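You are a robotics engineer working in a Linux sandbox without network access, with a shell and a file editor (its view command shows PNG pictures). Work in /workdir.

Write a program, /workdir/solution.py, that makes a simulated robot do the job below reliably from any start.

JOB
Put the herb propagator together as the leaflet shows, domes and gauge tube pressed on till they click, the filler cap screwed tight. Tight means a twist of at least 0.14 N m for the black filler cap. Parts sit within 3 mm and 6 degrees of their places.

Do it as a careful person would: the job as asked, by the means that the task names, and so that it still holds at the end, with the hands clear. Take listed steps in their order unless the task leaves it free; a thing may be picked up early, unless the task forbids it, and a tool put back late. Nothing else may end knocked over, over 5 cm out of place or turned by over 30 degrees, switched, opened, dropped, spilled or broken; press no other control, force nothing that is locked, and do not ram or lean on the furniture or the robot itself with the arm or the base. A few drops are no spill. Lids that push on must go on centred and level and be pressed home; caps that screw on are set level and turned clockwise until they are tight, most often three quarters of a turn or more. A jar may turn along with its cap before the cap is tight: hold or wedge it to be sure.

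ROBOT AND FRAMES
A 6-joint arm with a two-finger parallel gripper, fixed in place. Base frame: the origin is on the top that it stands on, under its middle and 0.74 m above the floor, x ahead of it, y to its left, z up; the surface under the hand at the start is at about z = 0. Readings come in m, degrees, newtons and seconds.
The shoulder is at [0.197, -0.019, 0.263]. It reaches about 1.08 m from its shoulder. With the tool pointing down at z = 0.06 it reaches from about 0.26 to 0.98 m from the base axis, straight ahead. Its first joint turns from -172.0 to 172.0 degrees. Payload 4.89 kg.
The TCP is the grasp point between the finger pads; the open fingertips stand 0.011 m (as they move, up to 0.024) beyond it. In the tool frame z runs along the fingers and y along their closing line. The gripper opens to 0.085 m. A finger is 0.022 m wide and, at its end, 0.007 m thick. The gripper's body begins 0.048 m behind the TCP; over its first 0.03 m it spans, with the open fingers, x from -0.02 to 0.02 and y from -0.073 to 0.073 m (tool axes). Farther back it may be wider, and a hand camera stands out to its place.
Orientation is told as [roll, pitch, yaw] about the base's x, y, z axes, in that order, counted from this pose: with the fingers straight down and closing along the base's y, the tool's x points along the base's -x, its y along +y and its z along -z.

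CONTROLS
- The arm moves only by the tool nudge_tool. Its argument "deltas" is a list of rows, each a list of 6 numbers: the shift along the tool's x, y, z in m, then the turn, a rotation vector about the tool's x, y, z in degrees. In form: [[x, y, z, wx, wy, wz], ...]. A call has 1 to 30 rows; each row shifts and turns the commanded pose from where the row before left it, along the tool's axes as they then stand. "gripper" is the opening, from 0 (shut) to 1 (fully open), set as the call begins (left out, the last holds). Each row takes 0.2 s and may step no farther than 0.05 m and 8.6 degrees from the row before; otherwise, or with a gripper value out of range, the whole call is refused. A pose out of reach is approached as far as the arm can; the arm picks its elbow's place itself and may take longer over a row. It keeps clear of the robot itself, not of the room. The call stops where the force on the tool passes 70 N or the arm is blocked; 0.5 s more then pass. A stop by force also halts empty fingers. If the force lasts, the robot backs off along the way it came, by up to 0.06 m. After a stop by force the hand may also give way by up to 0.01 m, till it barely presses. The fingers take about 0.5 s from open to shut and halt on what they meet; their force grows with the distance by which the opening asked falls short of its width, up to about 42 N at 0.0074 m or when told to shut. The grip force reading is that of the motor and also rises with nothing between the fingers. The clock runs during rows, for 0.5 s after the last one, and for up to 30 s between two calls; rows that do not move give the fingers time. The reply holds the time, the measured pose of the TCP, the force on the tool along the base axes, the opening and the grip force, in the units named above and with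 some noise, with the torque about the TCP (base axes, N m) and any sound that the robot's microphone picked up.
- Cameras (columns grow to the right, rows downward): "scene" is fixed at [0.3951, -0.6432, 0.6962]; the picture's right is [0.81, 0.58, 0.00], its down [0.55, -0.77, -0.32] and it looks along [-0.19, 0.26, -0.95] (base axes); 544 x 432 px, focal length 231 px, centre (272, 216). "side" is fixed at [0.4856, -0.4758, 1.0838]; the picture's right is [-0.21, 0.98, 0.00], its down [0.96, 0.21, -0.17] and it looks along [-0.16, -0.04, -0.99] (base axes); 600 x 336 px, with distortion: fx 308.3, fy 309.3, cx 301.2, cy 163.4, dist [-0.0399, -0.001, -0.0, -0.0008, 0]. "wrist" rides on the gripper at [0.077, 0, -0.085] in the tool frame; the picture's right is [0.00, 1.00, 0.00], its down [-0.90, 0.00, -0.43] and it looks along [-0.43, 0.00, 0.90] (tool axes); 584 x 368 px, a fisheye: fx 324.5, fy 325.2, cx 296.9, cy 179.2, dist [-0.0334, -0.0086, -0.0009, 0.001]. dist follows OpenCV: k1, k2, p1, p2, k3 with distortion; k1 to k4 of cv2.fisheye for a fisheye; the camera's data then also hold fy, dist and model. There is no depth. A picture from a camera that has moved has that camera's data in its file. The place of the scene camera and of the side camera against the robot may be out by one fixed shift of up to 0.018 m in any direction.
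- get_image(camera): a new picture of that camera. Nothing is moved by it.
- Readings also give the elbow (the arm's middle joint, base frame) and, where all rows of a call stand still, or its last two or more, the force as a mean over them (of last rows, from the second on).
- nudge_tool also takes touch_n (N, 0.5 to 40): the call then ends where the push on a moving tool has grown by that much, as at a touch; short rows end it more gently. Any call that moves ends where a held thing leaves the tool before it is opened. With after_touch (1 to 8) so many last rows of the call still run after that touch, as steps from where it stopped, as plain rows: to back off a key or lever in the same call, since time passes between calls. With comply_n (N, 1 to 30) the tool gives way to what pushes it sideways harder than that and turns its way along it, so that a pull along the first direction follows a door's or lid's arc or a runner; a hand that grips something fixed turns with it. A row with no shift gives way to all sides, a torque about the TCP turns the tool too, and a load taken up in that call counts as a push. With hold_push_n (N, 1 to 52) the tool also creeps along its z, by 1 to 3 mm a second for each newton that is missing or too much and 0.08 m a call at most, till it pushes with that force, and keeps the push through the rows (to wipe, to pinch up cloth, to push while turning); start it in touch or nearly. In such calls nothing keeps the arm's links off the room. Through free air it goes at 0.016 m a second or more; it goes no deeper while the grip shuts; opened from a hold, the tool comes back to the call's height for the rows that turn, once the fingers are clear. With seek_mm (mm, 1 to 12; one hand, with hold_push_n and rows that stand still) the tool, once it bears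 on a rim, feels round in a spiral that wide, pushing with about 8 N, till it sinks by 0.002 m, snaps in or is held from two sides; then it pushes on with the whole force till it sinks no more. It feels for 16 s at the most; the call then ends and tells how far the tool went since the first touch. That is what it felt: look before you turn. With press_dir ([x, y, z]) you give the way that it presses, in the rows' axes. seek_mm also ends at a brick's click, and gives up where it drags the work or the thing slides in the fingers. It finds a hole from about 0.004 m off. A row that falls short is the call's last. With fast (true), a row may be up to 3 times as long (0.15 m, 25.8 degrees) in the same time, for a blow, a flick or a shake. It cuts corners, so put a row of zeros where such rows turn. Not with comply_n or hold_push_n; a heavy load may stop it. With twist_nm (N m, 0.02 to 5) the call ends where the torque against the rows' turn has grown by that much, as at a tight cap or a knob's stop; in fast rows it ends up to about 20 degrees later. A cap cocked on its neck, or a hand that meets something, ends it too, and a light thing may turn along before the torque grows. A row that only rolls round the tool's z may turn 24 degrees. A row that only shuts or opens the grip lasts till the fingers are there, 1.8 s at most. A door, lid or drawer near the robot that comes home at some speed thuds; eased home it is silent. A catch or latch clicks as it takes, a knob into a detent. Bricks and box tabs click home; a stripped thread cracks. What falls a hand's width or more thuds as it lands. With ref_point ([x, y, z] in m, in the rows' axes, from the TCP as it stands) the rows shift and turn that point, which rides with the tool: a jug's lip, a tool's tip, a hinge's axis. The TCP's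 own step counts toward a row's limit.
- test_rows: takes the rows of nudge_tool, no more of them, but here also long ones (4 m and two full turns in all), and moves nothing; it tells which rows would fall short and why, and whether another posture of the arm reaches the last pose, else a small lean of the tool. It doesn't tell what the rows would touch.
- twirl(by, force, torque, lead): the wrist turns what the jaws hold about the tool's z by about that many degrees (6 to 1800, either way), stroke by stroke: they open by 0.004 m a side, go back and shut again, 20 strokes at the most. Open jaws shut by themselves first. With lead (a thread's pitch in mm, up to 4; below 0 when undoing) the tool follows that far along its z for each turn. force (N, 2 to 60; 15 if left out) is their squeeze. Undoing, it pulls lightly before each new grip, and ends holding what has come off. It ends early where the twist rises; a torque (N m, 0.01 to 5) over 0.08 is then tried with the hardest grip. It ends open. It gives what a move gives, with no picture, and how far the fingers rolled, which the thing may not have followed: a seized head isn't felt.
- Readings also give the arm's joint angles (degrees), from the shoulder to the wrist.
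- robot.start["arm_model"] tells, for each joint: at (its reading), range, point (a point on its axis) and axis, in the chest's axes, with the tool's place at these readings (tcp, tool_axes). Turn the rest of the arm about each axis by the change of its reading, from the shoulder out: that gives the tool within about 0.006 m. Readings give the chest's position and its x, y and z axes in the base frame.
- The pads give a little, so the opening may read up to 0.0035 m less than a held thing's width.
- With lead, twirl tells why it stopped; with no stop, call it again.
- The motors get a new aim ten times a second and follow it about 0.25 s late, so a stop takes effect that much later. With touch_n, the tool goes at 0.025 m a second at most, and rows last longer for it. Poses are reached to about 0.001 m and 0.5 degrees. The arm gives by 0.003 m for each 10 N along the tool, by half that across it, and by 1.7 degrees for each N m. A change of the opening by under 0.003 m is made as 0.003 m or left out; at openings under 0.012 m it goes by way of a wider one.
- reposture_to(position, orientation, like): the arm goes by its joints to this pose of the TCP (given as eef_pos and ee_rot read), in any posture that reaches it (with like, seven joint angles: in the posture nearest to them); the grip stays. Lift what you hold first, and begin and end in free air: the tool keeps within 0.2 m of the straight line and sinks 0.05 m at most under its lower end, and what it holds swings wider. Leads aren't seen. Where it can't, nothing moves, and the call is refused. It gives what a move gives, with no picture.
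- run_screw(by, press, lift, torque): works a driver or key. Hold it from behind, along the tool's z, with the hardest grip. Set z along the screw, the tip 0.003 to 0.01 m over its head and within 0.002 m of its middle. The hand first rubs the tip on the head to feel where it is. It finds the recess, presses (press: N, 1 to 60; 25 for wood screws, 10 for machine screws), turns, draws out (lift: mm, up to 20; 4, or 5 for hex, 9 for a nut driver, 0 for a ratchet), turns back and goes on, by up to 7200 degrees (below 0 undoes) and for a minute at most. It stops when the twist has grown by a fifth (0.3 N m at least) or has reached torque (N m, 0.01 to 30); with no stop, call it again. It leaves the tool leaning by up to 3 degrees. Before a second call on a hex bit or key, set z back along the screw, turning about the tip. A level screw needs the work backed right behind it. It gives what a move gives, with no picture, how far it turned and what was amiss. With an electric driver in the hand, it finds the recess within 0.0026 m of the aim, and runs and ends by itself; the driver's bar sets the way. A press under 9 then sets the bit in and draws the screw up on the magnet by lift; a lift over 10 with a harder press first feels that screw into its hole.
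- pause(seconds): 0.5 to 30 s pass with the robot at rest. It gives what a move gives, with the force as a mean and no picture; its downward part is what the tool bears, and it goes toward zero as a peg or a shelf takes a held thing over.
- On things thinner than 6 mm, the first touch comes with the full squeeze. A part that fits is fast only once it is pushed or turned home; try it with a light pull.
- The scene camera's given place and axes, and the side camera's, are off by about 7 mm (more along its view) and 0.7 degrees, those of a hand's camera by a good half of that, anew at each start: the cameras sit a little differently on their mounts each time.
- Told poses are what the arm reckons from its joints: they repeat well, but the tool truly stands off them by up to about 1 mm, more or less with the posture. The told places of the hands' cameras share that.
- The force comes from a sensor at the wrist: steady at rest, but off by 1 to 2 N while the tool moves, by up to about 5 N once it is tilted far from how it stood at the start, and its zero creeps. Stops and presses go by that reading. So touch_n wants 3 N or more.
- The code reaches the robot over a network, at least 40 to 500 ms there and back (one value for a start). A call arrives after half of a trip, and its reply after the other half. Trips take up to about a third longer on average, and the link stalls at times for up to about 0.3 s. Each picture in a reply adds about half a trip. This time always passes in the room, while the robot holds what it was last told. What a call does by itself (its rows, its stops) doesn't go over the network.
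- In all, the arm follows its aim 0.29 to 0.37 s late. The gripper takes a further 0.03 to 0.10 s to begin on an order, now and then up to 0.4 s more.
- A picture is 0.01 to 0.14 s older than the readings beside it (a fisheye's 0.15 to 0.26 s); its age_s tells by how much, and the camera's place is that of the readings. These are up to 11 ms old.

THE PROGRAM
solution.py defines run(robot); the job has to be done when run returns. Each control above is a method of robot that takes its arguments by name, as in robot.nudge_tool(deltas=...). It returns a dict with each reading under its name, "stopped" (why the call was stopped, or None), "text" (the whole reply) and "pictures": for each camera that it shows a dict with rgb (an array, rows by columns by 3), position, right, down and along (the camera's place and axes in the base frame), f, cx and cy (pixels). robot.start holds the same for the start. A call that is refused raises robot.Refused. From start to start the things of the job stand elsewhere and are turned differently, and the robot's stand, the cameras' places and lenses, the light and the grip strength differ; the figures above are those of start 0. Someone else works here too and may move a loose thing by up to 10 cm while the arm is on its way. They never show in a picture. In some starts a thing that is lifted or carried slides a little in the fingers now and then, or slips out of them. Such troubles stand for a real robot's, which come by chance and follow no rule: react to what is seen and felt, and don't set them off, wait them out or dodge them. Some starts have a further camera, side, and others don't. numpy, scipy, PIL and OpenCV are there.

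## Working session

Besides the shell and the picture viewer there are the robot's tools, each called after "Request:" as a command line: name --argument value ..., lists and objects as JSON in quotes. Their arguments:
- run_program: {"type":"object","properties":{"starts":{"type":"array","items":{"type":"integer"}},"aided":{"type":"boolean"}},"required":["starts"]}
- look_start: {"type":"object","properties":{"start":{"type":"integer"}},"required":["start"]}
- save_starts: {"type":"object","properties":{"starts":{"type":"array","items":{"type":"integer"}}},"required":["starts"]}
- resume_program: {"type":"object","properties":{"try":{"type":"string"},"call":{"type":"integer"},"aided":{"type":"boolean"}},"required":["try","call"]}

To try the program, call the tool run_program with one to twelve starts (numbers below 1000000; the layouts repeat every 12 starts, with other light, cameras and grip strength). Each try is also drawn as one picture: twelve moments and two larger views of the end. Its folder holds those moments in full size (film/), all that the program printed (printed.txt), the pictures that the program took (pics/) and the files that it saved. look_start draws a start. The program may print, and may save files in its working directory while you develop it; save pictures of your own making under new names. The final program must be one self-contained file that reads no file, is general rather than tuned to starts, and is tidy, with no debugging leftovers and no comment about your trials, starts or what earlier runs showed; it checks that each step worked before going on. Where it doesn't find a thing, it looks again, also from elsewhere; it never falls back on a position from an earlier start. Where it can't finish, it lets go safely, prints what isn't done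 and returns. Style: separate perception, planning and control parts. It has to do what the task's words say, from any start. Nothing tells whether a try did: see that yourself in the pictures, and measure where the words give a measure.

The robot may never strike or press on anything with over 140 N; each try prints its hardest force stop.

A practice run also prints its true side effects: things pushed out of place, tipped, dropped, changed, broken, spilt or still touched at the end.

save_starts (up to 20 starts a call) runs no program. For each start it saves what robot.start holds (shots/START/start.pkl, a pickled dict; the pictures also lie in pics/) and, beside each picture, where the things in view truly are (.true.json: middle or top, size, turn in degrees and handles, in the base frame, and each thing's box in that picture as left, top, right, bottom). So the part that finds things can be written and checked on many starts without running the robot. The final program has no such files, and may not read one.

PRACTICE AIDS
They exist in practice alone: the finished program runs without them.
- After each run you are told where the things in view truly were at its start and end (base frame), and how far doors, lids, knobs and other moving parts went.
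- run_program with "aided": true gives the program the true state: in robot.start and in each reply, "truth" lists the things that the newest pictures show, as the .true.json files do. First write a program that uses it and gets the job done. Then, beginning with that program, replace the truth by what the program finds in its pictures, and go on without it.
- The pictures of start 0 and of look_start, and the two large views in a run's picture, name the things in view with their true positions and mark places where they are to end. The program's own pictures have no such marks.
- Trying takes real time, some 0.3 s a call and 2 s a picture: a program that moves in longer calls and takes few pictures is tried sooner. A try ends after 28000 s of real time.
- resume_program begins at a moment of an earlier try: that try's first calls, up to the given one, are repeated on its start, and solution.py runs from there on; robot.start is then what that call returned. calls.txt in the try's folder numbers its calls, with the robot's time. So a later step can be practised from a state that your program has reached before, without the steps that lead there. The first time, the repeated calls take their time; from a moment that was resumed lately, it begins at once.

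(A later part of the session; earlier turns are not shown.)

```bash
cd /workdir; ls; ls src dev; wc -l src/*.py; cat src/1_*.py src/2_*.py
```

```text
dev
pics
runs
shots
solution.py
src
start0
dev:
V7.pkl
V7b.pkl
a.png
b.png
b1.py
base.py
bench.py
build.sh
c.png
cam.py
cls.py
col.py
crop.py
ctx.sh
d1.py
d2.py
d3.py
debug.py
dig.sh
drop.py
edit.py
exp.py
f1.py
f2.py
f3.py
fake.py
feas.py
fit.py
hist.py
last_debug.py
lay0.pkl
lay1.pkl
lay10.pkl
lay11.pkl
lay2.pkl
lay3.pkl
lay4.pkl
lay5.pkl
lay6.pkl
lay7.pkl
lay8.pkl
lay9.pkl
leaf.py
lib.py
m_scene.png
m_side.png
m_wrist.png
mech.py
mk.py
mkresume.py
mont.py
mt.py
ov.py
pk.py
plan_view.py
pole.py
probe.py
r.py
raw.py
sec.sh
shapefit.py
stat1.py
stat2.py
state.py
surv.py
surv2.py
t.py
t2.py
t3.py
t4.py
t5.py
t6.py
tab.py
tri.py
var1.py
w1.py
why.py

src:
1_geometry.py
2_models.py
3_perception.py
4_planning.py
5_control.py
6_job.py
  174 src/1_geometry.py
  198 src/2_models.py
  541 src/3_perception.py
  449 src/4_planning.py
   98 src/5_control.py
  475 src/6_job.py
 1935 total
"""Assembles the herb propagator in the order of its leaflet.

The wick bar and the float go into the trough, the deck goes over them, then follow the gauge tube, the
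filler cap, the three pots and their domes. Every part is found with the hand camera, measured again in
the fingers, set in by touch and checked in a picture before the next one is fetched.

Lengths are in metres and angles in degrees; a pose is a 4 x 4 matrix in the base frame.
"""
from contextlib import suppress
from dataclasses import dataclass, field, replace
from functools import cached_property, lru_cache
from itertools import chain, islice, product

import cv2
import numpy as np
from scipy.spatial.transform import Rotation

MM = 0.001


class Trouble(Exception):
    """A step did not go as planned."""


# ======================================================================================================
# Geometry
# ======================================================================================================

def shift(x=0.0, y=0.0, z=0.0):
    pose = np.eye(4)
    pose[:3, 3] = x, y, z
    return pose


def turn(x=0.0, y=0.0, z=0.0):
    """The pose that turns by this rotation vector."""
    pose = np.eye(4)
    pose[:3, :3] = cv2.Rodrigues(np.radians([x, y, z]))[0]
    return pose


def inverse(pose):
    return np.linalg.inv(pose)


def carry(pose, points):
    return np.asarray(points) @ pose[:3, :3].T + pose[:3, 3]


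def difference(start, end):
    """The shift and the rotation vector from one pose to another, in the axes of the first."""
    step = inverse(start) @ end
    return np.r_[step[:3, 3], Rotation.from_matrix(step[:3, :3]).as_rotvec(degrees=True)]


def displacement(step):
    return shift(*step[:3]) @ turn(*step[3:])


def separation(start, end):
    """The distance and the angle between two poses."""
    step = difference(start, end)
    return np.linalg.norm(step[:3]), np.linalg.norm(step[3:])


def heading(vector):
    return np.degrees(np.arctan2(vector[1], vector[0]))


def lean(pose):
    """The angle between a pose's z axis and the vertical."""
    return np.degrees(np.arccos(np.clip(pose[2, 2], -1, 1)))


def unit(vectors):
    return vectors / np.maximum(np.linalg.norm(vectors, axis=-1, keepdims=True), 1e-12)


def segment(start, end, spacing):
    """Evenly spread points along a line, and its direction at each."""
    start, end = np.asarray(start, float), np.asarray(end, float)
    count = max(1, int(np.linalg.norm(end - start) / spacing))
    share = (np.arange(count)[:, None] + 0.5) / count
    return start + share * (end - start), np.tile(unit(end - start), (count, 1))


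class Block:
    """A box between two corners, given in millimetres."""

    def __init__(self, low, high, frame=np.eye(4)):
        self.half = (np.array(high) - low) * MM / 2
        self.frame = frame @ shift(*(np.array(high) + low) * MM / 2)
        self.corners = carry(self.frame, np.array(list(product((-1, 1), repeat=3))) * self.half)
        ticks = [np.linspace(-h, h, 2 + int(h / 0.012)) for h in self.half]
        self.surface = carry(self.frame, np.array(list(product(*ticks))))

    def distance(self, points):
        excess = np.abs((points - self.frame[:3, 3]) @ self.frame[:3, :3]) - self.half
        return np.linalg.norm(np.maximum(excess, 0), axis=-1) + np.minimum(excess.max(-1), 0)

    def outline(self, eye):
        """The edges of the top face, and those against the background unless the top faces the eye."""
        widest = np.clip(self.distance(eye) / 30, 0.0035, 0.007)
        eye = carry(inverse(self.frame), eye)
        for along, first, second in ((0, 1, 2), (1, 0, 2), (2, 0, 1)):
            for one, two in product((-1, 1), repeat=2):
                seen = one * eye[first] > self.half[first], two * eye[second] > self.half[second]
                if eye[2] > self.half[2]:
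                    wanted = second == 2 and two == 1
                else:
                    wanted = seen[0] != seen[1]
                if wanted:
                    middle, reach = np.zeros(3), np.zeros(3)
                    middle[[first, second]] = one * self.half[first], two * self.half[second]
                    reach[along] = 0.85 * self.half[along]
                    spacing = min(widest, reach[along] / 5)
                    yield segment(*carry(self.frame, [middle - reach, middle + reach]), spacing)


class Lathe:
    """A solid turned about a vertical axis at x, from a counter-clockwise section (r, z) in millimetres."""

    def __init__(self, section, x=0.0, creased=False):
        self.section, self.creased = np.array(section) * MM, creased
        self.centre = np.array([x * MM, 0, 0])
        self.sides = np.roll(self.section, -1, 0) - self.section
        self.normals = unit(self.sides[:, ::-1] * (1, -1))
        self.corners = np.concatenate([self.circle(r, z, 16)[0] for r, z in self.section if r])
        self.surface = np.concatenate([self.circle(r, z, 8)[0] for r, z in self.section if r])

    def circle(self, radius, height, count):
        angles = np.arange(count) * 2 * np.pi / count
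        outward = np.stack([np.cos(angles), np.sin(angles), np.zeros(count)], 1)
        return self.centre + outward * radius + (0, 0, height), outward

    def distance(self, points):
        flat = np.stack([np.hypot(points[..., 0] - self.centre[0], points[..., 1]), points[..., 2]], -1)
        offset = flat[..., None, :] - self.section
        share = np.clip((offset * self.sides).sum(-1) / (self.sides ** 2).sum(-1), 0, 1)
        gaps = np.linalg.norm(offset - share[..., None] * self.sides, axis=-1)
        on_axis = (self.section[:, 0] == 0) & (self.sides[:, 0] == 0)
        spans = (offset[..., 1] >= 0) != (offset[..., 1] >= self.sides[:, 1])
        crossed = spans & ((offset * self.normals).sum(-1) * self.normals[:, 0] < 0)
        return gaps[..., ~on_axis].min(-1) * np.where(crossed.sum(-1) % 2, -1, 1)

    def outline(self, eye):
        """The arcs and lines along which the surface turns away from the eye, and its creases if they show."""
        spacing = np.clip(np.linalg.norm(eye - self.centre) / 60, 0.0018, 0.0036)
        for index, (radius, height) in enumerate(self.section):
            if radius:
                points, outward = self.circle(radius, height, int(np.clip(2 * np.pi * radius / spacing, 16, 60)))
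                sight = unit(eye - points)
                flat = np.stack([(sight * outward).sum(1), sight[:, 2]], 1)
                before, after = flat @ self.normals[index - 1], flat @ self.normals[index]
                wanted = (before * after < 0) & (np.minimum(abs(before), abs(after)) > 0.03)
                wanted |= self.creased & (np.minimum(before, after) > 0.1)
                yield points[wanted], np.cross((0, 0, 1), outward[wanted])
            (across, up), (out, rise) = self.normals[index], self.sides[index]
            sight = eye - self.centre
            if radius and across > 0.1 and abs(rise) > 4 * MM:
                cosine = (radius - up / across * (sight[2] - height)) / np.hypot(*sight[:2])
                for sign in (-1, 1) if abs(cosine) < 0.92 else ():
                    angle = np.arctan2(sight[1], sight[0]) + sign * np.arccos(cosine)
                    way = np.array([np.cos(angle), np.sin(angle), 0])
                    foot = self.centre + radius * way + (0, 0, height)
                    yield segment(foot, foot + out * way + (0, 0, rise), spacing)


def disc(radius, low, high, x=0.0):
    return Lathe([(0, low), (radius, low), (radius, high), (0, high)], x)


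def ring(inner, outer, low, high, x=0.0, creased=False):
    return Lathe([(inner, low), (outer, low), (outer, high), (inner, high)], x, creased)


# ======================================================================================================
# Models of the kit and of the robot
# ======================================================================================================

WOOD, PALE, DARK, GREEN, BLUE, YELLOW, ORANGE, RED, HIDDEN = range(9)
TOOL_DOWN = turn(y=180)


@dataclass(eq=False)
class Shape:
    """What is known of one kind of thing, in its own frame: z up, the origin under its middle."""
    solids: list                                    # what the hand can meet and the eye cannot see through
    paint: list = ()                                # (convex solid, its colours), the key colour first
    edges: list = ()                                # solids whose outline shows sharply
    bands: list = ()                                # (radius, height) of dark lines round the axis
    spin: int = 1                                   # in how many ways it looks alike about z; 0 if round
    rests: list = field(default_factory=list)       # other turns in which it can lie still
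    fallen: "Shape" = None                          # its paint and edges then, if others show

    @cached_property
    def corners(self):
        return np.concatenate([solid.corners for solid in self.solids])

    @cached_property
    def middle(self):
        return (self.corners.min(0) + self.corners.max(0)) / 2

    @cached_property
    def radius(self):
        return np.linalg.norm(self.corners - self.middle, axis=1).max()

    @cached_property
    def surface(self):
        return np.concatenate([solid.surface for solid in self.solids])

    @cached_property
    def likenesses(self):
        """The turns about z that leave it unchanged."""
        count = self.spin or 24
        return [turn(z=360 * index / count) for index in range(count)]

    def seen_at(self, pose):
        return self.fallen if self.fallen and lean(pose) > 45 else self

    def resting(self, attitude, x, y, floor=0.0):
        """Its pose when it lies in this attitude with its middle over (x, y)."""
        middle = carry(attitude, self.middle)
        return shift(x - middle[0], y - middle[1], floor - carry(attitude, self.corners)[:, 2].min()) @ attitude


@dataclass(eq=False)
class Thing:
    name: str
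    shape: Shape
    pose: np.ndarray = None

    @property
    def middle(self):
        return carry(self.pose, self.shape.middle)

    def distance(self, points, within=0.06):
        """The signed distance of points from it; only a lower bound where they are further than within."""
        gaps = np.linalg.norm(points - self.middle, axis=-1) - self.shape.radius
        near = gaps < within
        if near.any():
            local = carry(inverse(self.pose), points[near])
            gaps[near] = np.min([solid.distance(local) for solid in self.shape.solids], 0)
        return gaps


RING_PLACES = {ORANGE: -100.5, YELLOW: -28.5, BLUE: 43.5}
COLLAR_PLACE, NECK_PLACE = 106.5, -140.0


def trough_shape():
    body, neck = Block((-175, -52.5, 0), (175, 52.5, 56.6)), ring(10.8, 14, 56.6, 70.2, NECK_PLACE)
    walls = [Block((-175, -52.5, 0), (175, 52.5, 5)), Block((-175, -52.5, 0), (-110, 52.5, 56.6)),
             Block((166, -52.5, 0), (175, 52.5, 56.6)), Block((159, -52.5, 0), (175, 52.5, 46)),
             Block((-175, 44.5, 0), (175, 52.5, 56.6)), Block((-175, 36.5, 0), (175, 52.5, 46)),
             Block((-175, -52.5, 0), (175, -44.5, 56.6)), Block((-175, -52.5, 0), (175, -36.5, 46))]
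    return Shape(walls + [neck], [(body, (GREEN,)), (neck, ())], [body, neck])


def deck_shape():
    plate, collar = Block((-137, -42.5, 0), (137, 42.5, 5.6)), ring(6, 8.8, 5.6, 16, COLLAR_PLACE)
    rings = {colour: ring(24.1, 27.6, 5.6, 19, x) for colour, x in RING_PLACES.items()}
    paint = [(plate, (PALE,))] + [(solid, (colour,)) for colour, solid in rings.items()]
    paint += [(disc(23, 19, 19.1, x), ()) for x in RING_PLACES.values()]
    return Shape([plate, collar, *rings.values()], paint, [plate, *rings.values()])


def wick_shape():
    bar, felt = Block((-95, -17, 0), (95, 17, 12)), Block((-94, -16.1, 12), (94, 16.1, 18.4))
    top, underside = Block((-94, -16.1, 18), (94, 16.1, 18.4)), Block((-95, -17, -0.4), (95, 17, 0), turn(x=180))
    paint = [(top, (PALE,)), (felt, (PALE, DARK)), (bar, (DARK,))]
    return Shape([bar, felt], paint, [felt], spin=2, rests=[turn(x=90), turn(x=180)],
                 fallen=Shape([bar, felt], paint[::-1], [felt, underside]))


def float_shape():
    body, stem = disc(14.8, 0, 14.8), disc(2.9, 14.8, 66)
    return Shape([body, stem], [(body, (RED,)), (stem, (RED, ORANGE))], [body, stem], spin=0, rests=[turn(y=90)])


def tube_shape():
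    body = Lathe([(0, 0), (12.3, 0), (12.3, 46), (9.2, 50), (0, 50)])
    return Shape([body], [(body, (PALE, DARK))], [body], [(12.4, 22.5), (12.4, 42.5)], spin=0, rests=[turn(y=90)])


def cap_shape():
    body = disc(17.8, 0, 16)
    return Shape([body], [(body, (DARK,))], [body], spin=0, rests=[turn(y=90)])


def pot_shape(colour):
    cone = Lathe([(0, 0), (17.7, 0), (24.3, 40.4), (0, 40.4)])
    band, soil = ring(25.4, 28, 40.4, 52.4, creased=True), disc(25.4, 40.4, 45)
    paint = [(cone, (colour,)), (band, (colour,)), (disc(23, 52.4, 52.5), (DARK, PALE, GREEN))]
    herbs = Lathe([(0, 45), (13, 45), (13, 62), (7, 66), (0, 66)])
    return Shape([cone, band, soil, herbs], paint, [cone, band], spin=0, rests=[turn(y=75.4), turn(y=146)])


def dome_shape():
    body = Lathe([(0, 0), (23, 0), (27.8, 5.7), (26.3, 37), (6, 51), (0, 51)])
    knob = Lathe([(0, 51), (6.8, 51), (6.8, 60.3), (6.2, 62), (0, 62)])
    return Shape([body, knob], [(body, (PALE,)), (knob, (GREEN,))], [body, knob], spin=0,
                 rests=[turn(y=92), turn(y=128.4)])


def leaflet_shape():
    """The easel, with its origin under the middle of the sheet's foot and x toward the reader."""
    sheet = Block((-305, -210, -3), (0, 210, 0), turn(y=60))
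    back = [Block((-195, -210, 0), (-75, 210, 130)), Block((-195, -210, 0), (-130, 210, 230))]
    return Shape([sheet] + back, [(sheet, ())], [sheet])


def leaflet_marks():
    """Points on and round the sheet's lower end, with the materials that show there."""
    def on_sheet(places):
        return carry(turn(y=60), [(-up * MM, along * MM, 0) for up, along in places])

    width = range(-200, 201, 20)
    return [(on_sheet(product((10,), width)), (PALE,)),
            (on_sheet(product((30, 60, 90, 120), width)), (PALE, GREEN, DARK)),
            (on_sheet([(65, -160), (55, -130), (35, -75), (25, -45), *product((30, 47, 64), (14, 36))]), (GREEN,)),
            (np.array([(0.01, along * MM, 0) for along in width]), (WOOD,)),
            (on_sheet(product((5, 15, 25, 35), (-222, 222))), (WOOD,))]


def stand_shape():
    plate, pedestal = Block((-128, -218, 68), (153, 133, 102)), disc(115, 0, 70)
    column = Lathe([(0, 100), (80, 100), (65, 160), (65, 340), (0, 340)], 60)
    return Shape([plate, pedestal, column])


TROUGH, DECK, WICK, FLOAT = trough_shape(), deck_shape(), wick_shape(), float_shape()
TUBE, CAP, DOME, LEAFLET = tube_shape(), cap_shape(), dome_shape(), leaflet_shape()
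CAP_OVER = shift(z=0.016) @ turn(y=180)                             # turns the cap over in its place
POTS = {colour: pot_shape(colour) for colour in RING_PLACES}
WALL = Shape([Block((-260, -1000, 0), (-210, 1000, 1000))])         # in the easel's frame, which backs onto it
STAND = [Thing("stand", stand_shape(), np.eye(4)), Thing("pole", Shape([disc(26, 100, 1000)]), shift(-0.08, -0.167))]

FULL_OPENING = 0.085
CAMERA_IN_TOOL = shift(0.077, 0, -0.085) @ turn(y=-25.5) @ turn(z=90)


def camera_place(tool):
    return carry(tool, CAMERA_IN_TOOL[:3, 3])


def fingertip(opening):
    """How far the fingertips stand beyond the TCP."""
    return np.sqrt(0.0575 ** 2 - (opening / 2 - 0.0057) ** 2) - 0.033


@lru_cache(maxsize=None)
def hand_balls(opening):
    """Balls (x, y, z, radius) that fill the gripper, in the tool frame."""
    half, tip = opening / 2, fingertip(opening)
    swing = np.arcsin(0.037 / 0.0575) - np.arcsin((half - 0.0057) / 0.0575) - np.radians(11)
    knuckle, heel = (half + 0.0075, tip - 0.0445), (half + 0.0255, tip - 0.051)
    driver = (0.0306 + 0.032 * np.cos(swing), -0.0835 + 0.032 * np.sin(swing))
    links = [((half + 0.004, tip - 0.004), (half + 0.004, tip - 0.034), 0.007, 0.004),
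             ((half + 0.001, tip - 0.001), (half + 0.007, tip - 0.001), 0.010, 0.001),
             ((half + 0.008, tip - 0.014), (half + 0.010, tip - 0.036), 0.006, 0.005),
             (knuckle, heel, 0.007, 0.007), (heel, driver, 0.007, 0.008), (knuckle, (0.0132, -0.0775), 0.013, 0.007)]
    balls = []
    for start, end, breadth, radius in links:
        for y, z in np.linspace(start, end, 2 + int(np.hypot(*np.subtract(end, start)) / 0.009)):
            balls += [(x, side * y, z, radius) for x in (-breadth, 0, breadth) for side in (-1, 1)]
    return np.array(balls)


WRIST_BALLS = np.array([(0, 0, -0.103, 0.042), (0, 0, -0.14, 0.045), (0, 0, -0.185, 0.048),
                        (0.085, 0, -0.092, 0.024), (0.055, 0, -0.105, 0.015)]
                       + [(-0.04, y, z, 0.02) for y in (-0.01, 0.01) for z in (-0.072, -0.105)])
```

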